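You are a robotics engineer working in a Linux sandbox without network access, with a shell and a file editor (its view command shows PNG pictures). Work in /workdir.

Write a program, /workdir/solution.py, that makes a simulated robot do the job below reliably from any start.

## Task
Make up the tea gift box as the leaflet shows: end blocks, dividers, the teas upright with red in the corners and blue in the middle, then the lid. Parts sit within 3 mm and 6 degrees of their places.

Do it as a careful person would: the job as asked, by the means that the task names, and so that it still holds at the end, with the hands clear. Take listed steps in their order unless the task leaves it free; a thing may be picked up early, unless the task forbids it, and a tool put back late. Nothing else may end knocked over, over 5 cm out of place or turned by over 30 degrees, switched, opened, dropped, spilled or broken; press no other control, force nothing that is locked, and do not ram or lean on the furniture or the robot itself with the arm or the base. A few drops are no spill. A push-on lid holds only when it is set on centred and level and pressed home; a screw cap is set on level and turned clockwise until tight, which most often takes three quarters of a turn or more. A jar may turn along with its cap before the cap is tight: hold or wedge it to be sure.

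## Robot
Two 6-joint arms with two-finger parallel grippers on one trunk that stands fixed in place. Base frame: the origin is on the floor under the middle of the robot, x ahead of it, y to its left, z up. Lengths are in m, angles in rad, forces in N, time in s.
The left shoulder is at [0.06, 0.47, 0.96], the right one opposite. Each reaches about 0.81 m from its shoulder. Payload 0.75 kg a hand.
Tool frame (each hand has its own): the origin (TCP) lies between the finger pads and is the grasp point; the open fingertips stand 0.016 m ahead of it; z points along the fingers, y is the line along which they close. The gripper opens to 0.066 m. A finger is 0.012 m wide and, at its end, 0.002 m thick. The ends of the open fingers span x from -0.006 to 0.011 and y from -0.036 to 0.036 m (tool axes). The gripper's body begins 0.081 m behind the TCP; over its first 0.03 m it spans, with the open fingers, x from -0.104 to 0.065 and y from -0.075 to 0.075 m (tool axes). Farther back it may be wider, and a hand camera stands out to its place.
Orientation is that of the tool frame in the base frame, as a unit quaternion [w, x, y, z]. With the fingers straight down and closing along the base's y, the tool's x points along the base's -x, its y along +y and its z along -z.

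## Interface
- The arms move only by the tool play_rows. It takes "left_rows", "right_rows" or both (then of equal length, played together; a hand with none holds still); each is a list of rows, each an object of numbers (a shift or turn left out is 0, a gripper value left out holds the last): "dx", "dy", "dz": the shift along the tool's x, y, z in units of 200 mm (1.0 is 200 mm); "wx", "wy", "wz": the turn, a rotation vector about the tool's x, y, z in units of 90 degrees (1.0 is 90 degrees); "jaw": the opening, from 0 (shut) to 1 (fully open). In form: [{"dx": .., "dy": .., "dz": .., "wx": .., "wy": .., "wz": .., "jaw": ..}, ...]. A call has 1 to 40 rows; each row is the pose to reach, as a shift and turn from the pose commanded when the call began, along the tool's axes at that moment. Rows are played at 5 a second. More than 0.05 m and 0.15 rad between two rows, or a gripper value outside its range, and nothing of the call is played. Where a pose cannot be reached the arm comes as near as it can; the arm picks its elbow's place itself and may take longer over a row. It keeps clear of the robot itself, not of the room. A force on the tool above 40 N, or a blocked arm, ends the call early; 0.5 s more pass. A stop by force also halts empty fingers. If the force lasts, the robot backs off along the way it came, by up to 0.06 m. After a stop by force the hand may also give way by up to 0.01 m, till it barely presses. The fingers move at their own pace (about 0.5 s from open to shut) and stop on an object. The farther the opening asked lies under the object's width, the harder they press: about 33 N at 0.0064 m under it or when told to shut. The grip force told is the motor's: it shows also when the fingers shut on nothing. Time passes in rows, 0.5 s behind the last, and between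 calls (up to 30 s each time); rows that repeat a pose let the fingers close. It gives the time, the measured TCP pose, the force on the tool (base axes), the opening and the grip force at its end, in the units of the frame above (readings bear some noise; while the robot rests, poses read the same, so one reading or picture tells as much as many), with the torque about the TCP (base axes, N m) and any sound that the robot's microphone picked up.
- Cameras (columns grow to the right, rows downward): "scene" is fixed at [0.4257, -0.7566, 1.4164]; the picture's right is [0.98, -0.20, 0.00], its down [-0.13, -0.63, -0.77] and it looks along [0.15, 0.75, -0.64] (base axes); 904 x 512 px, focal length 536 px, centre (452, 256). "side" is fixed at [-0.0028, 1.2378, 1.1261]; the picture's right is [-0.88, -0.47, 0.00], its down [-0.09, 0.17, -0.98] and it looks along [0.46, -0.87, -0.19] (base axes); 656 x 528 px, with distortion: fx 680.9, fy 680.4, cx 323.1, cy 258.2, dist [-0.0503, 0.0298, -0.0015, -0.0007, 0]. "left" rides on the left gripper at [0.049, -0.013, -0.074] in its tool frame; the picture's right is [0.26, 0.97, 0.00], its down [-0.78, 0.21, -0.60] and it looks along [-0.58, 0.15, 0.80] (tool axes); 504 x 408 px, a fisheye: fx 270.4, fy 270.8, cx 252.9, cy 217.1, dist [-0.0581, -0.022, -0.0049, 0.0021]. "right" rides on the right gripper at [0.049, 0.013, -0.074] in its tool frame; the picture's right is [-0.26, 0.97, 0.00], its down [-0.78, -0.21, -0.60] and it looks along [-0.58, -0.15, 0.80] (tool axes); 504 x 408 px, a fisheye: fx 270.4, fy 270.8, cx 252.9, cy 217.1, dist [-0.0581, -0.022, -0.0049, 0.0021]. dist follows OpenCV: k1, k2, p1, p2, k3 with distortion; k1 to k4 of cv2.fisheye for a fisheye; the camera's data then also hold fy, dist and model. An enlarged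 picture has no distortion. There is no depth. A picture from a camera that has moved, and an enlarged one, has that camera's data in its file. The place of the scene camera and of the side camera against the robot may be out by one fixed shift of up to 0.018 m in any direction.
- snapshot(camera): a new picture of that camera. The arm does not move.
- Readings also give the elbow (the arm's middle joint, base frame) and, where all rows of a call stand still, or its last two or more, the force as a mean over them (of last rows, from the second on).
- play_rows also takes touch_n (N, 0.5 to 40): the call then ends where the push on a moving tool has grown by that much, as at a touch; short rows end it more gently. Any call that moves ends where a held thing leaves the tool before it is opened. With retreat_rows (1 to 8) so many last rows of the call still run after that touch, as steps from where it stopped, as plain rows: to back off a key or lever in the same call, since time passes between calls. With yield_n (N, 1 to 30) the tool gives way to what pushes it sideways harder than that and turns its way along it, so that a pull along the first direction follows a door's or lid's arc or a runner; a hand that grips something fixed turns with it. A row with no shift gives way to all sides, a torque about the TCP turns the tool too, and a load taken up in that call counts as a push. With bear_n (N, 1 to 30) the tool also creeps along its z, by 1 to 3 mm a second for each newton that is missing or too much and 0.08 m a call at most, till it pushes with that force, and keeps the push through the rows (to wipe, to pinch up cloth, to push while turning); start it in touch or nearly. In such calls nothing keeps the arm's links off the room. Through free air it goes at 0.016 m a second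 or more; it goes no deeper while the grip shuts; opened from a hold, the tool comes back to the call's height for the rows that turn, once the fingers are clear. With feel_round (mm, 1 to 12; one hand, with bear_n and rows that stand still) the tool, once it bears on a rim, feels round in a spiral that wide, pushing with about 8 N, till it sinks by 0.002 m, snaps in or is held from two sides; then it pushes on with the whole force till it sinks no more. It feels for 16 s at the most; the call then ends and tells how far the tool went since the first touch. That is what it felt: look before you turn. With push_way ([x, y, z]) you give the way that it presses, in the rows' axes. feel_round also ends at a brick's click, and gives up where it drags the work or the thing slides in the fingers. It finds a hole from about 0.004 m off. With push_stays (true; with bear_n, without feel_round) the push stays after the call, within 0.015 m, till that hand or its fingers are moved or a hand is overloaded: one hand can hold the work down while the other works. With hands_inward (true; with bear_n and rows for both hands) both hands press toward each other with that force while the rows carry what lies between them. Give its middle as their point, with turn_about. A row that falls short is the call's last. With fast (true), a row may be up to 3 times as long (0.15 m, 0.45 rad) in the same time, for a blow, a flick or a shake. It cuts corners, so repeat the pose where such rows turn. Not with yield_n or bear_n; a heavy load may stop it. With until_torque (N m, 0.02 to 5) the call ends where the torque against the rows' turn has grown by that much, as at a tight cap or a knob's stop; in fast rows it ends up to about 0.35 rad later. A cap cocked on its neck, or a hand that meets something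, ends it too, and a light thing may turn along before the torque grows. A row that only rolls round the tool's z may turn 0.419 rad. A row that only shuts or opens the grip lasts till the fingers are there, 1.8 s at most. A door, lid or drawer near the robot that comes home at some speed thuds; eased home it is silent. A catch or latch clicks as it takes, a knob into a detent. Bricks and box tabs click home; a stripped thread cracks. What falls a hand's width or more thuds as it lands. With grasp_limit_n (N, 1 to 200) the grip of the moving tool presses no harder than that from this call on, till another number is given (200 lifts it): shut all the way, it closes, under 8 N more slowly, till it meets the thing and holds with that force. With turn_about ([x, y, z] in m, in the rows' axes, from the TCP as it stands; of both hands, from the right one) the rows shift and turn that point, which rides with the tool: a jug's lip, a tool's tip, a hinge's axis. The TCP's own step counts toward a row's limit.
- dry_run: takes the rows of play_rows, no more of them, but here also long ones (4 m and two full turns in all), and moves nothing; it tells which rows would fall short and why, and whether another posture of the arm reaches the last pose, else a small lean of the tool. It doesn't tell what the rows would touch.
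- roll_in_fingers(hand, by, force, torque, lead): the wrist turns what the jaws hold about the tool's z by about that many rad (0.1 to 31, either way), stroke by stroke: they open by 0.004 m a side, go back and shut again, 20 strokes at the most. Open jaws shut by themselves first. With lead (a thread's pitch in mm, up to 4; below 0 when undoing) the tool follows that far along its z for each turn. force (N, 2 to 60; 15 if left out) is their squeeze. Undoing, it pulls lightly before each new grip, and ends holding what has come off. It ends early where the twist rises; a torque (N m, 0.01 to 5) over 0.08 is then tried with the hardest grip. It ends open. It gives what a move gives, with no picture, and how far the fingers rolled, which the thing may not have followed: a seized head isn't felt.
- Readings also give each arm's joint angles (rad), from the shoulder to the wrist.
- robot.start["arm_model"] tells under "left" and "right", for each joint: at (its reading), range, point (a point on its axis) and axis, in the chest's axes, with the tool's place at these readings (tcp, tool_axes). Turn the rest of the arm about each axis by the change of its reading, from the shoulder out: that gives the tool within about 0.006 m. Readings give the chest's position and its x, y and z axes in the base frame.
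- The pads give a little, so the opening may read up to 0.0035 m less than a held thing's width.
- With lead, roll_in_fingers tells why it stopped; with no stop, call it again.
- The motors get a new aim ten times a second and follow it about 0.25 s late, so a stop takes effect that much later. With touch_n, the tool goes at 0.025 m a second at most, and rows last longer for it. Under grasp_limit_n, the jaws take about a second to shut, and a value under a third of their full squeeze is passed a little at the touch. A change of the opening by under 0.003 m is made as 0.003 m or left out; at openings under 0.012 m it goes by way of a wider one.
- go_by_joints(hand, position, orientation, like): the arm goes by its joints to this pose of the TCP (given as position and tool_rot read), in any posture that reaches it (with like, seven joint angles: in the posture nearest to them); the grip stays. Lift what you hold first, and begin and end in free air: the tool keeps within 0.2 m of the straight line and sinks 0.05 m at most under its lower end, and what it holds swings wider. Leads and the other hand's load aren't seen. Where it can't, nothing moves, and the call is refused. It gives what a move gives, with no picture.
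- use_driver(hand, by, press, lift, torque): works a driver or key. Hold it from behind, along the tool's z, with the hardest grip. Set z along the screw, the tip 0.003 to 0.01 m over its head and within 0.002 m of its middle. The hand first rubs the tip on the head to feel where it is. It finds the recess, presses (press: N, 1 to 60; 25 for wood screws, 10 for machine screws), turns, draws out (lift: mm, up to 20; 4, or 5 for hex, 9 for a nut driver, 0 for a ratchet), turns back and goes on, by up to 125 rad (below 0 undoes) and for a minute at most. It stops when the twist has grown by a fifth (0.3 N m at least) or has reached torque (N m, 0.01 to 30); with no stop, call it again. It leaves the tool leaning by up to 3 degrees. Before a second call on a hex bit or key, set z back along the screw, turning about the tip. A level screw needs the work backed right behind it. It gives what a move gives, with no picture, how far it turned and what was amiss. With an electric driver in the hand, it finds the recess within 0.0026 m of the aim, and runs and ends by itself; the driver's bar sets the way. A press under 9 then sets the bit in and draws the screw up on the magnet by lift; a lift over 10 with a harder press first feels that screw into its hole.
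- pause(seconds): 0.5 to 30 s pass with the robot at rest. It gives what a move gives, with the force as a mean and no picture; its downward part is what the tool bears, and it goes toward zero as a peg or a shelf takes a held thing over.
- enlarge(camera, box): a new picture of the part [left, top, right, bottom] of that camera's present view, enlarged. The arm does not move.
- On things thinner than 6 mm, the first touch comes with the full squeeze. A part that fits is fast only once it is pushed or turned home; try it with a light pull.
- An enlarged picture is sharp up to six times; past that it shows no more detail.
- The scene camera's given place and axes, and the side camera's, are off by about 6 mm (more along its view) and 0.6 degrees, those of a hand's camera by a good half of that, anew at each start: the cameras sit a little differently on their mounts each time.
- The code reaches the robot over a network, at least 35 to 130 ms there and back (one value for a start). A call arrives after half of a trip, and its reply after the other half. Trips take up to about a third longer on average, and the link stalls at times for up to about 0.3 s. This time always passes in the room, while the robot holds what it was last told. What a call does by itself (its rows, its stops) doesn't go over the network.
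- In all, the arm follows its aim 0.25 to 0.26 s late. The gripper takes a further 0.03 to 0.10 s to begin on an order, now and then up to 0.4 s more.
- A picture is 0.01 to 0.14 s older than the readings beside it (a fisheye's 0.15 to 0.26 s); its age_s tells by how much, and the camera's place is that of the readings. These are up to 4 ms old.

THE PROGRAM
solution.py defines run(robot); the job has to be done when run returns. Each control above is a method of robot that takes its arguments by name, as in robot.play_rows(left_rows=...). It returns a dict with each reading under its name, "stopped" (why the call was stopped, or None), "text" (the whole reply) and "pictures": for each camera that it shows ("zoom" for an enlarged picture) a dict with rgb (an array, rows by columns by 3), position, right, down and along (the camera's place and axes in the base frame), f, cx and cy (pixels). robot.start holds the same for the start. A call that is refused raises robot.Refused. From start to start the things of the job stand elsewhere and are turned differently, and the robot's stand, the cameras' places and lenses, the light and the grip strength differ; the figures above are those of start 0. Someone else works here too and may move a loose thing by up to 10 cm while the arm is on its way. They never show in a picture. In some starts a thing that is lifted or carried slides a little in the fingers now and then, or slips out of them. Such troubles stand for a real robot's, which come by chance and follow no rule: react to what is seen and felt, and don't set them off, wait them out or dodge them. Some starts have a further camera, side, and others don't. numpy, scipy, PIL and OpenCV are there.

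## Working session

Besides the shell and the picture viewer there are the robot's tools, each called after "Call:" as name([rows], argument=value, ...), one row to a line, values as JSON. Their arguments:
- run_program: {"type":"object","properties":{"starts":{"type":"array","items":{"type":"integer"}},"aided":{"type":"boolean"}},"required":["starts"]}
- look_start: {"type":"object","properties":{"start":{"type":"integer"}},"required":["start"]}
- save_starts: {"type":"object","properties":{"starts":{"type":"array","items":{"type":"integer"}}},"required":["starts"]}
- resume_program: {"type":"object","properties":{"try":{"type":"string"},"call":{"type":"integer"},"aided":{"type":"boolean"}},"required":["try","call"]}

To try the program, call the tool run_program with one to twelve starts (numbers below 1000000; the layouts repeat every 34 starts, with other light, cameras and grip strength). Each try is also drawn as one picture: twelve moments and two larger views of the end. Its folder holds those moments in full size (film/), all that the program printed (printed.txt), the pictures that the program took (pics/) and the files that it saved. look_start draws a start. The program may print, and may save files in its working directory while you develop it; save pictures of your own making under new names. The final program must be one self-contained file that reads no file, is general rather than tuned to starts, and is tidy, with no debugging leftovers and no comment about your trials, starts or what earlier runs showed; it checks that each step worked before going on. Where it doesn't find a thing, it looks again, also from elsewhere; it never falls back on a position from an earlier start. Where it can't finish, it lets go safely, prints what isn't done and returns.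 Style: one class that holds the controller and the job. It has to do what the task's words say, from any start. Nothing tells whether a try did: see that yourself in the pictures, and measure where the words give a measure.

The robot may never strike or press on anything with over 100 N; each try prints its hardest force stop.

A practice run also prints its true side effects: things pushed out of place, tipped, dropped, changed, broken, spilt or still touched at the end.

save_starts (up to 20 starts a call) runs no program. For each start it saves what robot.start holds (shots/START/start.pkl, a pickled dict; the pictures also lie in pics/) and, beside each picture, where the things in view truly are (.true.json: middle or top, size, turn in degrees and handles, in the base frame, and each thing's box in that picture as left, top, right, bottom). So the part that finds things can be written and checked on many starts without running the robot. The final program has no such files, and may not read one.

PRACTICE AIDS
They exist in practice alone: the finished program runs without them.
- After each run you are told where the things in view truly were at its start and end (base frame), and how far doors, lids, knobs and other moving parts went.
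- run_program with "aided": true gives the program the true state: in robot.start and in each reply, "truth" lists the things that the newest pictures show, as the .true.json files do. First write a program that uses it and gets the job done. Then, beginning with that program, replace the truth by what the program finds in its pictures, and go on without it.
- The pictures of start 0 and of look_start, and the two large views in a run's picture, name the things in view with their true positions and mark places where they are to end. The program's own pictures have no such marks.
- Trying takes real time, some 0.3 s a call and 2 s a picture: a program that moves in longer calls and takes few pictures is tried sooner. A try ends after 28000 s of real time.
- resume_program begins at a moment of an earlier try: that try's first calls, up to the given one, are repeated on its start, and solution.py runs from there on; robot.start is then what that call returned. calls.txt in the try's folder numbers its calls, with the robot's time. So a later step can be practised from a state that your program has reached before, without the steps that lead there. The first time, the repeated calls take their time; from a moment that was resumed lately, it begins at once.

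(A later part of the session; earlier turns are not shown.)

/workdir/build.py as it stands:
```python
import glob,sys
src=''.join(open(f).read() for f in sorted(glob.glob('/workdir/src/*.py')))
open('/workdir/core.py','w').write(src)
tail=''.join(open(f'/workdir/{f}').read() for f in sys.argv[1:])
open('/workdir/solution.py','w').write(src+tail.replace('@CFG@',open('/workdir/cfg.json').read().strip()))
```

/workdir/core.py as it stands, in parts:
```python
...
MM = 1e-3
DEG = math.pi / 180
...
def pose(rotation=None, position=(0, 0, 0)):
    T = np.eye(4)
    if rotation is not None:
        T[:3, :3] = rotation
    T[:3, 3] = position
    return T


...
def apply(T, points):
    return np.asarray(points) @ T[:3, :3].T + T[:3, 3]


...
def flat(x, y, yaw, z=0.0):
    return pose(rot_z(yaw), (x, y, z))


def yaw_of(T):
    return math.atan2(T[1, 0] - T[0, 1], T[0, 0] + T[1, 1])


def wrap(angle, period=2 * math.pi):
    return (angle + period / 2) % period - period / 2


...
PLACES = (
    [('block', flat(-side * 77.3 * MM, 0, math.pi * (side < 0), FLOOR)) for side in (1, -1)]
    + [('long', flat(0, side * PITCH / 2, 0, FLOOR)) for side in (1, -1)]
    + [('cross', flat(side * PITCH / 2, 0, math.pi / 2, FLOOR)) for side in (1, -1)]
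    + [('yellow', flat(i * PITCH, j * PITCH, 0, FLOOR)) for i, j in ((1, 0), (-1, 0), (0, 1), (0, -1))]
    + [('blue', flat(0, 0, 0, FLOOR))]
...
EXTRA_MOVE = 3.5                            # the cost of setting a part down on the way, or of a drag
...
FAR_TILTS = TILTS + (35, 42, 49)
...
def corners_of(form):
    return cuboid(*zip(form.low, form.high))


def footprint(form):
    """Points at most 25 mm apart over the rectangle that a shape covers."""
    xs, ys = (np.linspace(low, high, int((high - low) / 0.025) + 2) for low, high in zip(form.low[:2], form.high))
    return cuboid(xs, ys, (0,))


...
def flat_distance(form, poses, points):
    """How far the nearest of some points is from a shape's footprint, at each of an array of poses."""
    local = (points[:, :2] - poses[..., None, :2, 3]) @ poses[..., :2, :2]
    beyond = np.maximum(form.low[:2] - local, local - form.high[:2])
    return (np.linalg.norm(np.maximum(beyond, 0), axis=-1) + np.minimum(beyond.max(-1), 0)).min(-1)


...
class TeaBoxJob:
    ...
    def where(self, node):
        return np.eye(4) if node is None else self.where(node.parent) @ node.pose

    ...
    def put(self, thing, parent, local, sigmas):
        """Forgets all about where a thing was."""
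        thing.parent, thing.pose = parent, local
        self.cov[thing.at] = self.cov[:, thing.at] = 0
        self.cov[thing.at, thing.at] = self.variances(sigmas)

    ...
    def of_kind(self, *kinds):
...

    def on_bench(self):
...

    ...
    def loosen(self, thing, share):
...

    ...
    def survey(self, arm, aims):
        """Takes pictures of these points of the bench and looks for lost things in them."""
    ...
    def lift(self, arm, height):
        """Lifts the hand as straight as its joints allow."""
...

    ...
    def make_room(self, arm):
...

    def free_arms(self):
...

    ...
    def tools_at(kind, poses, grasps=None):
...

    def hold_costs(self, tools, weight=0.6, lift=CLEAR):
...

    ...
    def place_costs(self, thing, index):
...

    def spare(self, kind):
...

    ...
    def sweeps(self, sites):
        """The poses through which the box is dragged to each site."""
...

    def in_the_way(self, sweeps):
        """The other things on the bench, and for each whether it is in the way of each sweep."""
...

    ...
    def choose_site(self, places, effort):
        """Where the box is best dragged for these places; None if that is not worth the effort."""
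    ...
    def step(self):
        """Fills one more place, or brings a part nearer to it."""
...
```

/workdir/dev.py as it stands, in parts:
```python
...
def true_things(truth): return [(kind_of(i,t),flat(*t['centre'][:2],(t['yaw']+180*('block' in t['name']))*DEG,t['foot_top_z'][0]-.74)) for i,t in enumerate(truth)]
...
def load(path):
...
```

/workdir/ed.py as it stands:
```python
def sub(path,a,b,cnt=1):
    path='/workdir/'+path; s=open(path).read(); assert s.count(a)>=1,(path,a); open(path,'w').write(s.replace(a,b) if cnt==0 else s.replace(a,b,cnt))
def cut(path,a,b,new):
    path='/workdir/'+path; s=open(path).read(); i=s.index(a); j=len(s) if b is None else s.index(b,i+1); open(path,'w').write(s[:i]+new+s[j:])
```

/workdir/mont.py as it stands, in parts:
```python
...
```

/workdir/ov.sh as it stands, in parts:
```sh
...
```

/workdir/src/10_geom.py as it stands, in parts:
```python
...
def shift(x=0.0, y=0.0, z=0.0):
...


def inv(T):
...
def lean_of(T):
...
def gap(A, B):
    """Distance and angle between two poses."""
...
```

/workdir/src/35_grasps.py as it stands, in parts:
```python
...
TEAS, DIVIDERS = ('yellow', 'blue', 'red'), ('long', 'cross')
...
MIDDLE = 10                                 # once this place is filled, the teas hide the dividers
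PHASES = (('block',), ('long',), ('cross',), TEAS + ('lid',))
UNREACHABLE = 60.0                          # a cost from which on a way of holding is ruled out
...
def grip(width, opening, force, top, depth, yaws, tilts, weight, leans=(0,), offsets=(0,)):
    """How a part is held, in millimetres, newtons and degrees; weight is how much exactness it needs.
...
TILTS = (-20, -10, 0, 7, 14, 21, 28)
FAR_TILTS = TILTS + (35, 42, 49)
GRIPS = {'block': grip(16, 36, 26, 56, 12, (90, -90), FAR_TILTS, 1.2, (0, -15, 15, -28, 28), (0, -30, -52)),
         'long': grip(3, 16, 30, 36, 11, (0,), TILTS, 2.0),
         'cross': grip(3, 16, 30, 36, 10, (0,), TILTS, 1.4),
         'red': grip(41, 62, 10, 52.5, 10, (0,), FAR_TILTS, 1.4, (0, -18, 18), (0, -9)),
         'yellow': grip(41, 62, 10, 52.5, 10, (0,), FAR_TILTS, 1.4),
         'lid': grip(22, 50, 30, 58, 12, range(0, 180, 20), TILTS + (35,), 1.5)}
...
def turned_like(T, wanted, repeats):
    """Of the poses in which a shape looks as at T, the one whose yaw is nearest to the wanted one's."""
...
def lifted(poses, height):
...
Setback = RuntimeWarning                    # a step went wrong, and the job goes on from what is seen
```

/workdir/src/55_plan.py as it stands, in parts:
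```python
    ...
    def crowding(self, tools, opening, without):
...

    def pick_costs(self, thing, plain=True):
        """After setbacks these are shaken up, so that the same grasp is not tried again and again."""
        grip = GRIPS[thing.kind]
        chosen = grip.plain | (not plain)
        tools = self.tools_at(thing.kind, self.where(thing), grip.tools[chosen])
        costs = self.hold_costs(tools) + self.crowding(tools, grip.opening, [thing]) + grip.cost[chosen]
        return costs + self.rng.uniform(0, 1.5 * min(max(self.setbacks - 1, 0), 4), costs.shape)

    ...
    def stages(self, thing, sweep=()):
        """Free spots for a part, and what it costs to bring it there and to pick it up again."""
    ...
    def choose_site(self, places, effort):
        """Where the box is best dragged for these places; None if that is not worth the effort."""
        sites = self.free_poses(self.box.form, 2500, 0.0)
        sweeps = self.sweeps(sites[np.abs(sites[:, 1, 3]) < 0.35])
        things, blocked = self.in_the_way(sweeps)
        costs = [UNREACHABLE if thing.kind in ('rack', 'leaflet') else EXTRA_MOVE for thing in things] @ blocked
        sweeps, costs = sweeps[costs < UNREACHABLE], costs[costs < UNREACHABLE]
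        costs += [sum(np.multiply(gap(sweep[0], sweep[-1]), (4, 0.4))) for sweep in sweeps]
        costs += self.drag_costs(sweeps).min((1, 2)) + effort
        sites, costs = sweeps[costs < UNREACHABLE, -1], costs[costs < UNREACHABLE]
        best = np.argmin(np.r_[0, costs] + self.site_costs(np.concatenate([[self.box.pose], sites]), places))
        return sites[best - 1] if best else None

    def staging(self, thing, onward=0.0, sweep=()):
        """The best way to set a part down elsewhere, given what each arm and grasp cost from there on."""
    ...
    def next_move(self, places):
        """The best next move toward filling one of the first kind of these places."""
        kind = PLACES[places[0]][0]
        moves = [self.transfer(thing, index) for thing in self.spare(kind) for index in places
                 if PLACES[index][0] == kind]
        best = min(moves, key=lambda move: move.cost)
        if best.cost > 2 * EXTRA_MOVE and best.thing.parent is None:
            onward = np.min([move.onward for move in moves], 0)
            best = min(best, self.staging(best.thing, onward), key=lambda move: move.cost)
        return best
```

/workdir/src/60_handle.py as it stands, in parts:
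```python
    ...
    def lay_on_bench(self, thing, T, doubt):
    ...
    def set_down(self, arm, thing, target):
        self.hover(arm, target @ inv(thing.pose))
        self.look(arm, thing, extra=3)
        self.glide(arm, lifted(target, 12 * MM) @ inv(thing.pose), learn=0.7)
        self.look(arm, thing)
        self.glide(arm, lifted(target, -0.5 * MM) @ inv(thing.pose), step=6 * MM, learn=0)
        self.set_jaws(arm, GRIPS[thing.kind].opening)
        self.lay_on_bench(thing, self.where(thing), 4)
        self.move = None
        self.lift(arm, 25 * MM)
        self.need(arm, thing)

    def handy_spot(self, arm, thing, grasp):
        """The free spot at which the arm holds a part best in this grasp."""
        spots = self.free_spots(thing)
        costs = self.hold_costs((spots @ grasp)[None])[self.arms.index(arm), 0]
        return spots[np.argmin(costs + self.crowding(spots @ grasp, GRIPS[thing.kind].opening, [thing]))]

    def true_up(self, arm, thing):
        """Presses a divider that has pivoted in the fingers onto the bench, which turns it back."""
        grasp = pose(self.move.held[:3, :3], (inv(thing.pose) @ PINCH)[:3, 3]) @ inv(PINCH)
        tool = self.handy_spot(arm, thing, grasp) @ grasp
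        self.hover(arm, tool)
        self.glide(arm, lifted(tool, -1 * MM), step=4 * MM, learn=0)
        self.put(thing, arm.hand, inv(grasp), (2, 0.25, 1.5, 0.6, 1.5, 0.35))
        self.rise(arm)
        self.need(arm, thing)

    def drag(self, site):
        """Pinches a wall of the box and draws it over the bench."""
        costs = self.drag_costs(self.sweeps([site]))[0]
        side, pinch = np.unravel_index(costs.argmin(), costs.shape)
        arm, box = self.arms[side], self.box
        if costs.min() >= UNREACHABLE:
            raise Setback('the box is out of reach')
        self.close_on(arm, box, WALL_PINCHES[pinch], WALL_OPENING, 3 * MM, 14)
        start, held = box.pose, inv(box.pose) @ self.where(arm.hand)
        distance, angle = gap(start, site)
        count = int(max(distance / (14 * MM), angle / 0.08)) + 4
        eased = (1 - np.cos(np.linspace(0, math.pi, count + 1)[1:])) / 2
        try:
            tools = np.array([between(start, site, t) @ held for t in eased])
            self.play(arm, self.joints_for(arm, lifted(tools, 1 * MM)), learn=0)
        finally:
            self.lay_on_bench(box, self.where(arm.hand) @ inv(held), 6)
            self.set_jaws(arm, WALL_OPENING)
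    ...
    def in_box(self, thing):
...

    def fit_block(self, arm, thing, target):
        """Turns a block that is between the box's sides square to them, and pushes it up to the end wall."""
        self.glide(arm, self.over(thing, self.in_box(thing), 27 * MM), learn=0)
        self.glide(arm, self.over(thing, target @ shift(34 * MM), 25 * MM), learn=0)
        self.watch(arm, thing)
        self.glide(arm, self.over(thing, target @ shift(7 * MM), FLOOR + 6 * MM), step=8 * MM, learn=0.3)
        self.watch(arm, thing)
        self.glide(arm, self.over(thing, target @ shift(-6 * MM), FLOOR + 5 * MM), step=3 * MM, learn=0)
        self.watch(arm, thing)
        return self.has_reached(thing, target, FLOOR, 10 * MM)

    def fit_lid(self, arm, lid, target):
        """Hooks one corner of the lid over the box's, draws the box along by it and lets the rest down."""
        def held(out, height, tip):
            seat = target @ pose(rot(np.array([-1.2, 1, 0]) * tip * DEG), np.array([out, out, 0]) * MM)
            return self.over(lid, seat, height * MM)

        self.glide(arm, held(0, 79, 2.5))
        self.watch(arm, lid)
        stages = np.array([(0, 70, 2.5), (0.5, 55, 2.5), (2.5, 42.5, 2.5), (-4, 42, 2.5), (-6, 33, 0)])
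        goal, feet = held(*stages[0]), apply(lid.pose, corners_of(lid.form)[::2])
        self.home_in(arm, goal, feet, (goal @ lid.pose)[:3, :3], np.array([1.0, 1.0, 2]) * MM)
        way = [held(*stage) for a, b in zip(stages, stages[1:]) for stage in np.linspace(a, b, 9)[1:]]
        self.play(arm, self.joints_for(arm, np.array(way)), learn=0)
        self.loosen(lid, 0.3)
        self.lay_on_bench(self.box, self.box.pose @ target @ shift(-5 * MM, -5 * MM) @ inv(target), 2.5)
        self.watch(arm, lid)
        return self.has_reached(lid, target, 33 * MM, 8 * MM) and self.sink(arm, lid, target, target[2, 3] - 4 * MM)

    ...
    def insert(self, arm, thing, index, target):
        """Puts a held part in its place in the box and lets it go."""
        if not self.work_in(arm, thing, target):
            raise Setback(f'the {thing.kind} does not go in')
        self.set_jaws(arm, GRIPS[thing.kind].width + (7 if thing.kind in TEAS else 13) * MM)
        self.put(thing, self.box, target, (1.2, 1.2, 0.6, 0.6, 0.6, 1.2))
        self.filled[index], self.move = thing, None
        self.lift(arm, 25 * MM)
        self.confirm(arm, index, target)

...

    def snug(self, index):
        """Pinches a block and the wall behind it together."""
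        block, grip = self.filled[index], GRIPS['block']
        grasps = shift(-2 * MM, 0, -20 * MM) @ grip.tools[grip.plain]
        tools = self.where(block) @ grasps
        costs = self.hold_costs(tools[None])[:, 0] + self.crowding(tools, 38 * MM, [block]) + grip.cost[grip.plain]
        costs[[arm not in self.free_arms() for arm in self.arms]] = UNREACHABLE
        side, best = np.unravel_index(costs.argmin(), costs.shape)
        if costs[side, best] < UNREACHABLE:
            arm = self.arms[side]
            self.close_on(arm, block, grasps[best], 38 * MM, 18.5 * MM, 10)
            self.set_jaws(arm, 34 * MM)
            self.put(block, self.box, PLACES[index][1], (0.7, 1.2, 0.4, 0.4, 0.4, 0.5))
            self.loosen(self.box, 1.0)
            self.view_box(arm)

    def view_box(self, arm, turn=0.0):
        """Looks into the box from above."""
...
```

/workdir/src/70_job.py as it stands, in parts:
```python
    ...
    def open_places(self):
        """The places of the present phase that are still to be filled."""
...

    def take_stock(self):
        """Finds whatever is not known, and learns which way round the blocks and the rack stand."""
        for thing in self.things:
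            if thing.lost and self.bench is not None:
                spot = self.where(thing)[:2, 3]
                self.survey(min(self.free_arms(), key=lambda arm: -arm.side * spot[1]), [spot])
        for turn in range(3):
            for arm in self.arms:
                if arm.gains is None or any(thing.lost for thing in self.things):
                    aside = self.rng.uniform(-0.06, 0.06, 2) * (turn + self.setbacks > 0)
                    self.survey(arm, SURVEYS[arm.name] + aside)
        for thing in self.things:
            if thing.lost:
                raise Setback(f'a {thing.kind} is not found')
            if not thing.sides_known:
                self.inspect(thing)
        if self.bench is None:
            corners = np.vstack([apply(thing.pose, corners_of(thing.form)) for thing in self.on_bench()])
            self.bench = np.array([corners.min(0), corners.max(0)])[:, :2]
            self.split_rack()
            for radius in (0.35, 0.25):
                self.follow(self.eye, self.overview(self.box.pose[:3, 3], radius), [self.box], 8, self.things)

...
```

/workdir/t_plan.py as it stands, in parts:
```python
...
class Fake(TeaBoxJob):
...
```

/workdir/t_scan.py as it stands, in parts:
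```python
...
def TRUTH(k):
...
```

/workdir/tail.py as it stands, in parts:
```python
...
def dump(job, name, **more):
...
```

```bash
cd /workdir; cat src/20_shapes* | head -120
```

```text
# ---------------------------------------------------------------- shapes of the parts
# A shape is a set of convex solids, for occlusion, and of the edges that a camera sees.
# Its origin is in the middle of its foot. Measures are in millimetres until shape() is done.

NONE, GREEN, RED, YELLOW, BLUE, DARK, WHITE, WOOD, HAND = range(9)


def extrude(outline, axis, low, high):
    """Corners and edges of a flat outline drawn out along an axis."""
    a, b = (np.insert(np.array(outline, float), axis, level, axis=1) for level in (low, high))
    edges = np.concatenate([np.stack([a, np.roll(a, 1, 0)], 1), np.stack([b, np.roll(b, 1, 0)], 1),
                            np.stack([a, b], 1)])
    return np.vstack([a, b]), edges


def rectangle(x, y):
    return [(-x, -y), (x, -y), (x, y), (-x, y)]


def circle(radius, count=24):
    angles = np.arange(count) * 2 * math.pi / count
    return radius * np.c_[np.cos(angles), np.sin(angles)]


def cuboid(xs, ys, zs):
    return np.array([(x, y, z) for x in xs for y in ys for z in zs], float)


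def shape(solids, edges=(), drums=(), top=None, repeats=2):
    """solids: (corners, colour); edges: arrays of end points; drums: (radius, low, high).

    top is the height at which it is known by its outline; it looks the same `repeats` times a turn.
    """
    planes = []
    for corners, _ in solids:
        faces = ConvexHull(corners * MM).equations
        planes.append(faces[np.unique(np.round(faces, 6) + 0.0, axis=0, return_index=True)[1]])
    corners = np.vstack([c for c, _ in solids]) * MM
    low, high = corners.min(0), corners.max(0)
    return Bag(planes=np.vstack(planes), starts=np.cumsum([0] + [len(p) for p in planes[:-1]]),
               colours=np.array([c for _, c in solids]), low=low, high=high, repeats=repeats,
               middle=(low + high) / 2, radius=np.linalg.norm(high - low) / 2,
               edges=np.concatenate(edges) * MM if len(edges) else np.zeros((0, 2, 3)),
               drums=np.array(drums).reshape(-1, 3) * MM, top=high[2] if top is None else top * MM,
               solids=solids)


def box_shape(x=88.5, y=72.5, height=40.0, wall=2.5, floor=4.0):
    solids = []
    for s in (-1, 1):
        solids += [(cuboid((-x, x), (s * y, s * (y - wall)), (0, height)), GREEN),
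                   (cuboid((s * x, s * (x - wall)), (-y, y), (0, height)), GREEN)]
    solids.append((cuboid((-x + wall, x - wall), (-y + wall, y - wall), (0, floor)), WHITE))
    return shape(solids, [extrude(rectangle(x, y), 2, 0, height)[1],
                          extrude(rectangle(x - wall, y - wall), 2, floor, height)[1]])


def block_shape(x=8.0, y=68.5, height=56.0, at=23.5, groove=1.9, depth=5.7):
    """The grooves are in the face at +x."""
    outline = [(-x, y), (-x, -y), (x, -y)]
    for c in (-at, at):
        outline += [(x, c - groove), (x - depth, c - groove), (x - depth, c + groove), (x, c + groove)]
    solids = [(cuboid((-x, x - depth), (-y, y), (0, height)), DARK)]
    solids += [(cuboid((x - depth, x), ys, (0, height)), DARK)
               for ys in ((-y, -at - groove), (groove - at, at - groove), (at + groove, y))]
    return shape(solids, [extrude(outline + [(x, y)], 2, 0, height)[1]], repeats=1)


def divider_shape(x, slots_up, colour, y=1.6, height=36.0, at=23.5, slot=1.8, bevel=2.0):
    """It runs along x; two slots reach half way in from the top or from the bottom."""
    def place(points):
        return [(a, b if slots_up else height - b) for a, b in points]

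    half, solids = height / 2, []
    outline = [(x - bevel, height), (x, height - bevel), (x, bevel), (x - bevel, 0),
               (bevel - x, 0), (-x, bevel), (-x, height - bevel), (bevel - x, height)]
    solids.append(place([(x, half), (x, bevel), (x - bevel, 0), (bevel - x, 0), (-x, bevel), (-x, half)]))
    for c in (-at, at):
        outline += [(c - slot - bevel, height), (c - slot, height - bevel), (c - slot, half),
                    (c + slot, half), (c + slot, height - bevel), (c + slot + bevel, height)]
    for a, b in ((-x, -at - slot), (slot - at, at - slot), (at + slot, x)):
        solids.append(place([(a, half), (a, height - bevel), (a + bevel, height),
                             (b - bevel, height), (b, height - bevel), (b, half)]))
    solids = [(extrude(s, 1, -y, y)[0], colour) for s in solids]
    if not slots_up:
        solids.append((cuboid((bevel - x, x - bevel), (-y, y), (height, height + 0.05)), WHITE))
    return shape(solids, [extrude(place(outline), 1, -y, y)[1]])


def carton_shape(colour, half=20.5, height=53.0, inset=0.35):
    """Its edges are rounded, so they are seen a little inside its measures."""
    corners, edges = extrude(rectangle(half - inset, half - inset), 2, inset, height - inset)
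    return shape([(corners, colour)], [edges], repeats=4)


def tube_shape(radius=20.5, height=52.5):
    return shape([(extrude(circle(radius), 2, 0, height)[0], YELLOW)], drums=[(radius, 0, height)], repeats=16)


def lid_shape(x=92.2, y=76.0, height=36.0, knob=12.0, top=58.0):
    """The gold border and ring that are printed on it are thin layers."""
    corners, edges = extrude(rectangle(x, y), 2, 0, height)
    borders, radii = [rectangle(84.3, 68.2), rectangle(83.0, 66.9)], (30.5, 28.4)
    layers = [(extrude(outline, 2, height - 1, height + 0.02 * (k + 1))[0], (YELLOW, GREEN)[k % 2])
              for k, outline in enumerate(borders + [circle(radius) for radius in radii])]
    return shape([(corners, GREEN), (extrude(circle(knob, 16), 2, height, top)[0], WOOD)] + layers,
                 [edges] + [extrude(outline, 2, height, height)[1][:4] for outline in borders],
                 [(radius, height, height) for radius in radii], top=height)


def rack_shape(dividers=(), x=85.0, y=62.5, height=18.0):
    """dividers: (shape, offset from the rack's origin) of those that are to count as part of it."""
    corners, edges = extrude(rectangle(x, y), 2, 0, height)
    solids = [(corners, WOOD)] + [(c + at / MM, colour) for form, at in dividers for c, colour in form.solids]
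    return shape(solids, [edges] + [(form.edges + at) / MM for form, at in dividers], repeats=1)


def leaflet_shape(y=213.0, height=266.0, back=154.0):
    """Its origin is in the middle of its front foot."""
    corners, _ = extrude([(0, 0), (back, height), (back + 3, height), (back + 3, 0)], 1, -y, y)
```

```bash
cd /workdir; cat > t_x.py <<'E'
from dev import *
R=np.load('v/tea.npy')
for r in R:
    i=int(r[0]); P=PLACES[i][1][:2,3]; sg=np.where(np.abs(P)>.01,np.sign(P),1)
    if np.hypot(*r[7:9])>2.05: print(i,P/MM,'rel',r[1:3]*sg,'h%.0f'%r[3],'lean',r[17:19]*sg,'after',r[5:7]*sg,'end',r[7:9]*sg,'grid',r[11:13]*sg,'jaw %.0f'%(wrap(r[15],math.pi)/DEG))
m=R[:,0]>10; sg=np.array([np.sign(PLACES[int(i)][1][:2,3]) for i in R[m,0]])
print('red rel',(R[m,1:3]*sg).mean(0),(R[m,1:3]*sg).std(0),'end',(R[m,7:9]*sg).mean(0),(R[m,7:9]*sg).std(0))
for k in (0,1): print(np.corrcoef(R[m,1+k],R[m,5+k])[0,1].round(2),end=' ')
E
python t_x.py
```

```text
10 [0. 0.] rel [-1.  -1.6] h15 lean [ 0.29 -0.69] after [1.73 0.37] end [1.84 1.31] grid [ 0.46 -0.55] jaw 0
7 [-47.   0.] rel [-0.99 -0.19] h2 lean [0.05 0.43] after [1.7  0.39] end [2.02 1.07] grid [-0.54 -0.37] jaw 67
10 [0. 0.] rel [-0.41 -0.16] h17 lean [3.29 0.32] after [-1.97  0.32] end [-2.23  0.69] grid [ 0.03 -0.17] jaw -90
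14 [-47. -47.] rel [-0.8   1.77] h9 lean [ 0.64 -0.27] after [ 1.67 -0.78] end [ 1.88 -1.09] grid [0.02 0.18] jaw -89
14 [-47. -47.] rel [-1.21  0.78] h18 lean [ 2.24 -0.04] after [ 0.81 -1.92] end [ 0.75 -2.  ] grid [0.23 0.38] jaw 90
12 [ 47. -47.] rel [-0.95  1.54] h13 lean [ 5.01 -0.35] after [ 1.83 -0.09] end [ 2.15 -0.01] grid [-0.7  -0.29] jaw -90
11 [47. 47.] rel [0.22 1.35] h12 lean [-1.15  0.38] after [ 2.23 -0.04] end [ 2.53 -0.24] grid [-0.69  0.29] jaw -89
6 [47.  0.] rel [-0.84  0.42] h10 lean [-1.37  1.67] after [-0.26  0.07] end [-2.29  1.11] grid [-0.78  0.17] jaw 45
7 [-47.   0.] rel [ 0.57 -0.19] h1 lean [0.06 0.05] after [3.61 0.06] end [ 2.92 -0.32] grid [1.83 0.38] jaw 90
7 [-47.   0.] rel [0.57 1.68] h14 lean [ 0.3 -0.1] after [0.53 2.3 ] end [-0.1  2.4] grid [-0.33  0.56] jaw 67
6 [47.  0.] rel [-0.    0.52] h2 lean [-2.01  1.35] after [-0.5   1.11] end [0.51 2.31] grid [0.42 0.82] jaw 68
12 [ 47. -47.] rel [ 0.34 -0.71] h12 lean [1.35 0.62] after [ 1.25 -2.32] end [ 1.97 -2.37] grid [ 0.47 -0.85] jaw 90
11 [47. 47.] rel [1.49 1.31] h20 lean [-0.02 -0.28] after [2.09 0.84] end [2.09 0.84] grid [0.44 0.85] jaw -90
red rel [0.1  0.21] [0.94 0.88] end [ 0.36 -0.25] [0.95 0.77]
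0.1 0.02 
```

```bash
cd /workdir; python - <<'E'
from ed import *
H='src/60_handle.py'
sub(H, '''    def fit_block(self, arm, thing, target):''', '''    def shove_box(self, target, x, y):
        """Takes the box to have been pushed along by a held part, along the axes of that part's place."""
        self.lay_on_bench(self.box, self.box.pose @ target @ shift(x, y) @ inv(target), 2.5)

    def fit_block(self, arm, thing, target):''')
sub(H, '''FLOOR + 5 * MM), step=3 * MM, learn=0)
''', '''FLOOR + 5 * MM), step=3 * MM, learn=0)
        self.shove_box(target, min((inv(target) @ self.in_box(thing))[0, 3], 0), 0)
''')
sub(H, '''        self.lay_on_bench(self.box, self.box.pose @ target @ shift(-5 * MM, -5 * MM) @ inv(target), 2.5)
''', '''        self.shove_box(target, -5 * MM, -5 * MM)
''')
cut(H, '''        self.put(thing, self.box, target, (1.2, 1.2, 0.6, 0.6, 0.6, 1.2))
        self.filled[index], self.move = thing, None''', '''    def snug(self, index):''', '''        self.move = None
        self.count_in(thing, index, target)
        self.lift(arm, 25 * MM)
        self.confirm(arm, index)

    def count_in(self, thing, index, near):
        """Takes a part to lie in a place, turned about as at another pose in the box."""
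        self.put(thing, self.box, turned_like(PLACES[index][1], near, thing.form.repeats), SEATED)
        self.filled[index], thing.lost = thing, False

    def misfit(self, index):
        """How far aside a part is from its place, how high over it, and by what angle it is turned."""
        thing = self.filled[index]
        place = turned_like(PLACES[index][1], thing.pose, thing.form.repeats)
        angle = lean_of(thing.pose) if len(thing.form.drums) else gap(place, thing.pose)[1]
        return np.linalg.norm((thing.pose - place)[:2, 3]), (thing.pose - place)[2, 3], angle

    def confirm(self, arm, index):
        """Looks whether a part lies in its place; one that does not counts as spare again."""
        thing = self.filled[index]
        for tries in range(3):
            seen = thing in self.view_box(arm, 0.5 * tries)
            aside, high, angle = self.misfit(index)
            if seen and (tries == 2 or aside < 4.5 * MM and high < 5 * MM):
                break
            self.loosen(self.box, 1.5)
            for other, part in enumerate(self.filled):
                if part:
                    self.count_in(part, other, part.pose)
            if tries:
                self.put(thing, self.box, lifted(thing.pose, 5 * MM), (4, 4, 9, 4, 4, 4))
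        crooked = thing.kind in TEAS and aside > 2.8 * MM and self.setbacks < 2
        if not seen or high > 5 * MM or angle > 6 * DEG or crooked and self.pick_costs(thing).min() < UNREACHABLE:
            self.filled[index], thing.lost = None, not seen
            raise Setback(f'the {thing.kind} does not lie in its place')

''')
sub('src/35_grasps.py', "PHASES = ", "SEATED = (1.2, 1.2, 0.6, 0.6, 0.6, 1.2)     # the doubt of a part's pose in its place\nPHASES = ")
J='src/70_job.py'
sub(J, '''            if thing.lost:
                raise Setback(f'a {thing.kind} is not found')
''', '''            if thing.lost:
                self.seek_in_box(thing)
''')
sub(J, '''    def take_stock(self):''', '''    def nearest_arm(self, thing):
        return min(self.free_arms(), key=lambda arm: -arm.side * self.where(thing)[1, 3])

    def seek_in_box(self, thing):
        """Looks whether a part that is not found on the bench has dropped into a place of its kind."""
        places = [index for index in self.open_places() if PLACES[index][0] == thing.kind]
        if self.box.lost or self.bench is None or not places:
            raise Setback(f'a {thing.kind} is not found')
        was, arm = self.in_box(thing), self.nearest_arm(self.box)
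        index = min(places, key=lambda index: gap(was, PLACES[index][1])[0])
        self.count_in(thing, index, was)
        self.make_room(arm)
        self.confirm(arm, index)

    def take_stock(self):''')
sub(J, '''                spot = self.where(thing)[:2, 3]
                self.survey(min(self.free_arms(), key=lambda arm: -arm.side * spot[1]), [spot])
''', '''                self.survey(self.nearest_arm(thing), [self.where(thing)[:2, 3]])
''')
P='src/55_plan.py'
sub(P, "def pick_costs(self, thing, plain=True):", "def pick_costs(self, thing, plain=True, without=None):")
sub(P, "self.crowding(tools, grip.opening, [thing]) + grip.cost[chosen]", "self.crowding(tools, grip.opening, [thing, without]) + grip.cost[chosen]")
sub(P, '''key=lambda move: move.cost)
        return best
''', '''key=lambda move: move.cost)
        return best if best.cost < UNREACHABLE else self.clearing(best.thing)

    def clearing(self, thing):
        """The move that takes away the part which is most in the way of picking this one."""
        others = [other for other in self.on_bench() if other.kind in GRIPS and other is not thing]
        if self.pick_costs(thing, False).min() < UNREACHABLE or not others:
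            raise Setback(f'no way is found to move the {thing.kind}')
        other = min(others, key=lambda other: self.pick_costs(thing, False, other).min()
                    + 20 * gap(other.pose, self.where(thing))[0])
        return self.staging(other, sweep=[self.where(thing)])
''')
E
grep -n "def gap" -A6 src/10_geom.py; grep -n "def lean_of" -A3 src/10_geom.py; grep -n "drums" src/20_shapes.py | cut -c1-100
```

```text
93:def gap(A, B):
94-    """Distance and angle between two poses."""
95-    return np.linalg.norm(A[:3, 3] - B[:3, 3]), np.linalg.norm(rotvec(A[:3, :3].T @ B[:3, :3]))
96-
97-
84:def lean_of(T):
85-    return math.acos(min(1.0, T[2, 2]))
86-
87-
29:def shape(solids, edges=(), drums=(), top=None, repeats=2):
30:    """solids: (corners, colour); edges: arrays of end points; drums: (radius, low, high).
44:               drums=np.array(drums).reshape(-1, 3) * MM, top=high[2] if top is None else top * M
97:    return shape([(extrude(circle(radius), 2, 0, height)[0], YELLOW)], drums=[(radius, 0, height)
```

```bash
cd /workdir; python - <<'E'
from ed import *
P='src/55_plan.py'
sub(P, "plain=True, without=None):", "plain=True, without=()):")
sub(P, "[thing, without])", "[thing, *without])")
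sub(P, '''        if self.pick_costs(thing, False).min() < UNREACHABLE or not others:
''', '''        if not self.pick_costs(thing, False, others).min() < UNREACHABLE <= self.pick_costs(thing, False).min():
''')
sub(P, "self.pick_costs(thing, False, other).min()", "self.pick_costs(thing, False, [other]).min()")
E
cat > t_plan2.py <<'E'
from t_plan import *
def jitter(j,rng):
    for t in j.on_bench():
        if t.kind in('leaflet','rack'): continue
        for _ in range(30):
            T=flat(*(t.pose[:2,3]+rng.uniform(-.03,.03,2)),rng.uniform(-3.14,3.14) if t.kind!='lid' else yaw_of(t.pose)+rng.uniform(-.3,.3))
            if T[0,3]>j.bench[0,0]+t.form.radius*.6 and all(flat_distance(t.form,T,apply(o.pose,footprint(o.form)))>.02 for o in j.on_bench() if o is not t): t.pose=T; break
    pts=np.vstack([apply(t.pose,corners_of(t.form)) for t in j.on_bench()])[:,:2]; j.bench=np.array([pts.min(0),pts.max(0)])
if __name__=='__main__':
  bad=0;N=0
  for seed in eval(sys.argv[1]):
    j=Fake(seed%34); rng=np.random.default_rng(seed); jitter(j,rng); j.rng=rng
    for n in range(60):
        if all(j.filled) or j.setbacks>2: break
        try: j.step()
        except Setback as e: j.out.append('FAIL '+str(e)[-8:]); j.setbacks+=1; pickle.dump(vars(j)|{'robot':None},open(f'v/fail{seed}.pkl','wb'))
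    N+=1
    if j.setbacks or len(j.out)>26: print(seed,all(j.filled),len(j.out),' '.join(j.out[-9:]),flush=True)
  print('ran',N)
E
(timeout 560 python t_plan2.py "range(34,68)" > v/p1.txt 2>&1 &  timeout 560 python t_plan2.py "range(68,102)" > v/p2.txt 2>&1; wait); cat v/p1.txt v/p2.txt | cut -c1-200
```

```text
34 False 3 FAIL he block FAIL he block FAIL he block
46 False 10 D(10cm,-80,c2) blR3 blR3 D(12cm,34,c2) loL2 loL2 FAIL no way FAIL no way FAIL no way
50 False 4 blR1 FAIL he block FAIL he block FAIL he block
```

```bash
cd /workdir; cat > t_x.py <<'E'
from t_plan import *
for k in (34,50,46):
    j=Fake.__new__(Fake); vars(j).update(pickle.load(open(f'v/fail{k}.pkl','rb'))); s=j
    pl=s.open_places(); kind=PLACES[pl[0]][0]
    print(k,'box',s.box.pose[:2,3],round(yaw_of(s.box.pose)/DEG),s.bench.ravel())
    for t in s.spare(kind):
        g=GRIPS[kind]; tools=s.tools_at(kind,s.where(t),g.tools)
        print('  ',kind,s.where(t)[:2,3],round(yaw_of(s.where(t))/DEG),'hold',s.hold_costs(tools).min().round(1),'pick',s.pick_costs(t,False).min().round(1),'place',[s.place_costs(t,i).min().round(1) for i in pl if PLACES[i][0]==kind])
    if k==46:
        site=s.choose_site(pl,1.7); print(site)
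        if site is not None:
            sw=s.sweeps([site])
            for t,b in zip(*s.in_the_way(sw)):
                if b[0]: print(t.kind,t.pose[:2,3],s.pick_costs(t,False).min(),s.staging(t,sweep=sw[0]).cost)
E
python t_x.py
```

```text
34 box [0.5  0.15] -93 [ 0.38 -0.42  1.02  0.53]
   block [0.72 0.11] 8 hold 61.6 pick 64.2 place [np.float64(0.0), np.float64(0.5)]
   block [ 0.73 -0.1 ] 64 hold 62.4 pick 64.1 place [np.float64(0.0), np.float64(0.5)]
50 box [0.4  0.05] -140 [ 0.27 -0.49  0.89  0.45]
   block [0.65 0.08] -29 hold 61.0 pick 63.8 place [np.float64(0.0)]
46 box [0.53 0.09] 164 [ 0.33 -0.55  0.96  0.39]
   cross [0.38 0.31] -91 hold 0.0 pick 0.4 place [np.float64(1.3), np.float64(65.0)]
   cross [0.44 0.3 ] -91 hold 0.0 pick 0.2 place [np.float64(1.3), np.float64(65.0)]
[[-0.9   0.44  0.    0.53]
 [-0.44 -0.9   0.    0.06]
 [ 0.    0.    1.    0.  ]
 [ 0.    0.    0.    1.  ]]
```

```bash
cd /workdir; python - <<'E'
from ed import *
P='src/55_plan.py'
sub(P, '''        costs = [UNREACHABLE if thing.kind in ('rack', 'leaflet') else EXTRA_MOVE for thing in things] @ blocked
''', '''        costs = [self.stages(thing).there.min(initial=UNREACHABLE) if thing.kind in GRIPS else UNREACHABLE
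                 for thing in things] @ blocked
''')
E
cat > t_reach.py <<'E'
from t_plan import *
s=Fake(0)
def reach(kind,g):
    t=s.of_kind(kind)[0]; keep=s.things; s.things=[t]; out=[]
    for yaw in range(0,91,15):
        best=0
        for r in np.arange(.6,.82,.005):
            t.pose=flat(.06+r,-.47,yaw*DEG); tools=s.tools_at(kind,t.pose,g.tools)
            if (s.hold_costs(tools)+s.crowding(tools,g.opening,[t])).min()<60: best=r
        out.append(round(best*1000))
    s.things=keep; return out
for k in ('block','red','yellow','lid'): print(k,reach(k,GRIPS[k]))
F=FAR_TILTS+(56,)
print('block',reach('block',grip(16, 36, 26, 56, 12, (90, -90), F, 1.2, (0, -15, 15, -28, 28,-40,40), (0, -30, -52))))
print('block',reach('block',grip(16, 50, 26, 56, 12, (90, -90), F, 1.2, (0, -15, 15, -28, 28,-40,40,-50,50), (0, -30, -52))))
print('red',reach('red',grip(41, 62, 10, 52.5, 10, (0,), F, 1.4, (0, -18, 18,-28,28), (0, -9))))
print('yel',reach('yellow',grip(41, 62, 10, 52.5, 10, (0,), F, 1.4)))
D=[]
for k in range(34):
    for kind,P in true_things(TRUTH(k)):
        if kind in TEAS+('block',): D.append((min(np.hypot(P[0,3]-.06,P[1,3]-y) for y in(.47,-.47)),kind))
for kind in TEAS+('block',): print(kind,np.sort([d for d,k in D if k==kind])[-6:].round(3)*1000)
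E
python t_reach.py
```

```text
block [690, 705, 735, 765, 790, 795, 790]
red [750, 750, 745, 720, 745, 750, 750]
yellow [740, 735, 735, 740, 735, 735, 740]
lid [710, 710, 705, 710, 710, 710, 705]
block [725, 735, 760, 780, 790, 795, 795]
block [740, 755, 770, 780, 790, 795, 795]
red [750, 750, 750, 735, 750, 750, 750]
yel [740, 745, 745, 740, 745, 745, 740]
yellow [698. 703. 704. 724. 731. 732.]
blue [639. 646. 653. 664. 678. 725.]
red [688. 689. 691. 696. 718. 720.]
block [719. 724. 731. 739. 743. 749.]
```

```bash
cd /workdir; python - <<'E'
from ed import *
G='src/35_grasps.py'
sub(G, "FAR_TILTS = TILTS + (35, 42, 49)", "FAR_TILTS = TILTS + (35, 42, 49, 56)")
sub(G, "(0, -15, 15, -28, 28), (0, -30, -52)", "(0, -15, 15, -28, 28, -39, 39), (0, -30, -52)")
sub(G, "(0, -18, 18), (0, -9)", "(0, -18, 18, -28, 28), (0, -9)")
sub('t_plan2.py', "    N+=1\n", "    N+=1; print(seed,file=sys.stderr,flush=True)\n")
E
python build.py tail.py tail_dev.py; nohup python t_plan2.py "[34,46,50]+list(range(102,170))" > v/p1.txt 2>v/p1.err &
sleep 1; echo started
```

```text
started
```

Call:
run_program(starts=[86,90], aided=true)

```text
start 86: the program ran to its end; ended at 978 s after 942 calls; force stops 0; side effects: none; picture: runs/032_start86/film.png
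truly, at the start (base frame, m): tea gift box middle [0.577, 0.152, 0.76], turned -147.0 degrees; grooved end block middle [0.4, 0.154, 0.768], turned -173.0 degrees; grooved end block middle [0.353, -0.187, 0.768], turned 141.0 degrees; long divider middle [0.311, 0.38, 0.768], turned -80.0 degrees; cross divider middle [0.343, 0.385, 0.768], turned -80.0 degrees; long divider middle [0.374, 0.391, 0.768], turned -80.0 degrees; cross divider middle [0.406, 0.396, 0.768], turned -80.0 degrees; little tea carton middle [0.34, -0.06, 0.766], turned 23.0 degrees; tea tube middle [0.325, -0.295, 0.766], turned -104.0 degrees; little tea carton middle [0.49, -0.397, 0.766], turned -133.0 degrees; tea tube middle [0.469, -0.307, 0.766], turned -55.0 degrees; little tea carton middle [0.544, -0.085, 0.766], turned 158.0 degrees; tea tube middle [0.331, 0.062, 0.766], turned -106.0 degrees; little tea carton middle [0.467, -0.12, 0.766], turned 77.0 degrees; tea tube middle [0.63, -0.011, 0.766], turned -126.0 degrees; little tea carton middle [0.629, -0.082, 0.766], turned 85.0 degrees
truly, at the end (base frame, m): tea gift box middle [0.412, 0.037, 0.76], turned -29.0 degrees; grooved end block middle [0.344, 0.074, 0.772], turned 151.0 degrees; grooved end block middle [0.479, 0.001, 0.772], turned -29.0 degrees; long divider middle [0.4, 0.017, 0.762], turned -28.0 degrees; cross divider middle [0.39, 0.048, 0.762], turned 61.0 degrees; long divider middle [0.422, 0.058, 0.762], turned -28.0 degrees; cross divider middle [0.432, 0.026, 0.762], turned 62.0 degrees; little tea carton middle [0.392, 0.101, 0.77], turned 62.0 degrees; tea tube middle [0.39, -0.005, 0.77], turned -65.0 degrees; little tea carton middle [0.43, -0.025, 0.77], turned -119.0 degrees; tea tube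 middle [0.434, 0.078, 0.77], turned 75.0 degrees; little tea carton middle [0.411, 0.037, 0.77], turned 152.0 degrees; tea tube middle [0.371, 0.059, 0.77], turned -88.0 degrees; little tea carton middle [0.348, 0.019, 0.77], turned -28.0 degrees; tea tube middle [0.453, 0.015, 0.77], turned -154.0 degrees; little tea carton middle [0.476, 0.058, 0.77], turned 151.0 degrees
Setback: the yellow has moved
The gift box is made up.

start 90: the program ran to its end; ended at 1151 s after 1092 calls; force stops 0; side effects: none; picture: runs/032_start90/film.png
truly, at the start (base frame, m): tea gift box middle [0.414, 0.158, 0.76], turned -84.0 degrees; grooved end block middle [0.559, -0.026, 0.768], turned -105.0 degrees; grooved end block middle [0.518, -0.083, 0.768], turned -85.0 degrees; long divider middle [0.345, 0.401, 0.768], turned -90.0 degrees; cross divider middle [0.377, 0.401, 0.768], turned -90.0 degrees; long divider middle [0.409, 0.401, 0.768], turned -90.0 degrees; cross divider middle [0.441, 0.401, 0.768], turned -90.0 degrees; little tea carton middle [0.532, -0.258, 0.766], turned -70.0 degrees; tea tube middle [0.406, -0.278, 0.766], turned 5.0 degrees; little tea carton middle [0.31, -0.07, 0.766], turned 100.0 degrees; tea tube middle [0.606, -0.217, 0.766], turned -120.0 degrees; little tea carton middle [0.442, -0.165, 0.766], turned -17.0 degrees; tea tube middle [0.515, -0.187, 0.766], turned 72.0 degrees; little tea carton middle [0.549, -0.328, 0.766], turned -140.0 degrees; tea tube middle [0.46, -0.369, 0.766], turned 142.0 degrees; little tea carton middle [0.35, 0.012, 0.766], turned -120.0 degrees
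truly, at the end (base frame, m): tea gift box middle [0.413, -0.02, 0.76], turned 108.0 degrees; grooved end block middle [0.389, 0.053, 0.772], turned 108.0 degrees; grooved end block middle [0.436, -0.094, 0.772], turned -72.0 degrees; long divider middle [0.435, -0.013, 0.762], turned -72.0 degrees; cross divider middle [0.42, -0.043, 0.762], turned 18.0 degrees; long divider middle [0.39, -0.027, 0.762], turned -72.0 degrees; cross divider middle [0.405, 0.002, 0.762], turned 18.0 degrees; little tea carton middle [0.471, -0.05, 0.77], turned 17.0 degrees; tea tube middle [0.368, -0.034, 0.77], turned 53.0 degrees; little tea carton middle [0.382, -0.08, 0.77], turned -164.0 degrees; tea tube middle [0.399, 0.024, 0.77], turned -57.0 degrees; little tea carton middle [0.411, -0.02, 0.77], turned 18.0 degrees; tea tube middle [0.458, -0.005, 0.77], turned 96.0 degrees; little tea carton middle [0.353, 0.01, 0.77], turned -73.0 degrees; tea tube middle [0.425, -0.065, 0.77], turned -140.0 degrees; little tea carton middle [0.445, 0.04, 0.77], turned -162.0 degrees
Setback: a pose is beyond the right arm
Setback: a pose is beyond the right arm
Setback: the box has moved
The gift box is made up.
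```

```bash
cd /workdir; ./ov.sh 032 | grep -v "M lon.*S 5 ok$" | cut -c1-220; python t_end.py 032 | head -2; cat v/p1.txt; wc -l v/p1.err; cp solution.py old/solution_032.py; rm -rf old/src_032; cp -r src old/src_032
```

```text
== 032_start86 #942 t=978 18 done The gift box is made up.
 stage-blo DRAG blo blo DRAG
 lon cro cro stage-yel DRAG
  #441 M yel l6 t7 | !yellow has moved
 yel yel yel yel blu red red red red lid
== 032_start90 #1092 t=1151 19 done The gift box is made up.
  #43 M blo r1 t35 | G 40 ok | !a pose is beyond the right arm | NOTE again 1 | G 40 ok | !a pose is beyond the right arm | NOTE again 2
  #103 DRAG | !box has moved
 DRAG blo stage-blo blo
 cro cro stage-red DRAG yel yel yel
  #688 M yel r6 t21 | G 60 ok | G 40 X | G 40 X | G 40 ok | S 9 ok
  #762 M blu r10 t14 | G 60 ok | G 40 X | G 40 X | G 40 X | G 40 X | G 40 ok | S 21 ok
 red
  #894 M red l12 t21 | G 60 ok | G 40 X | G 40 ok | S 17 ok
 red red lid
032_start86 grid x -0.4 y +0.6 | max blo 1.4 div 0.8 yel 1.0 blu 1.2 red 1.0 | true max 2.4 | true max 2.7
032_start90 grid x +0.2 y -0.2 | max blo 1.4 div 0.9 yel 1.5 blu 2.2 red 2.0 | true max 2.2 | true max 2.5
114 True 24 yeR1 yeR2 yeR3 blR1 reR1 reR1 reR5 reR5 liL6
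120 False 15 crL0 Sye4 D(16cm,-84,c0) yeL0 yeR1 yeR2 FAIL e yellow FAIL e yellow FAIL e yellow
127 False 22 yeR2 yeR3 blR2 reR2 reR2 reL6 FAIL  the red FAIL  the red FAIL  the red
133 False 19 crL1 Sre4 D(14cm,-47,c0) yeR0 yeR1 yeR3 FAIL e yellow FAIL e yellow FAIL e yellow
37 v/p1.err
```

```bash
cd /workdir; cat > t_x.py <<'E'
from t_plan import *
for k in eval(sys.argv[1]):
    j=Fake.__new__(Fake); vars(j).update(pickle.load(open(f'v/fail{k}.pkl','rb'))); s=j
    pl=s.open_places(); kind=PLACES[pl[0]][0]
    for t in s.spare(kind):
        g=GRIPS[kind]; P=s.where(t); tools=s.tools_at(kind,P,g.tools)
        print(k,kind,P[:2,3],'r %.3f'%min(np.hypot(P[0,3]-.06,P[1,3]-y) for y in(.47,-.47)),'hold',s.hold_costs(tools).min().round(1),'pick',s.pick_costs(t,False).min().round(1),'place',[int(s.place_costs(t,i).min()) for i in pl if PLACES[i][0]==kind])
E
python t_x.py "(120,127,133)"
```

```text
120 yellow [0.65 0.01] r 0.751 hold 61.3 pick 63.6 place [0]
127 red [ 0.68 -0.05] r 0.745 hold 61.3 pick 64.1 place [0]
133 yellow [ 0.8  -0.37] r 0.750 hold 61.0 pick 63.6 place [0]
```

```bash
cd /workdir; for f in $(grep -l "left the tool" runs/*/log.txt); do awk -v f=$(dirname $f | cut -c6-) '/ MOVE /{m=$4" "$5" "$7" t"$11} / jaws /{j=$1} /STOPPED.*left the tool/{print f, m, "jaws@"j, $1, $6,$7}' $f; done; ls runs | grep -c start; for r in 02{0,1,2,3,4,5,6,9} 03{0,1,2}; do echo -n "$r:$(ls -d runs/${r}_* 2>/dev/null | wc -l) "; done
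```

```text
022_start40 red right None t7 jaws@#153 #154 row 4
023_start55 block right None t21 jaws@#75 #76 row 4
026_start62 yellow right 9 t35 jaws@#462 #463 row 4
026_start68 lid left 15 t35 jaws@#767 #770 row 7
031_start89 yellow left None t49 jaws@#633 #634 row 4
031_start90 block left 0 t7 jaws@#201 #202 row 2
75
020:1 021:1 022:8 023:12 024:1 025:4 026:12 029:12 030:2 031:12 032:2 
```

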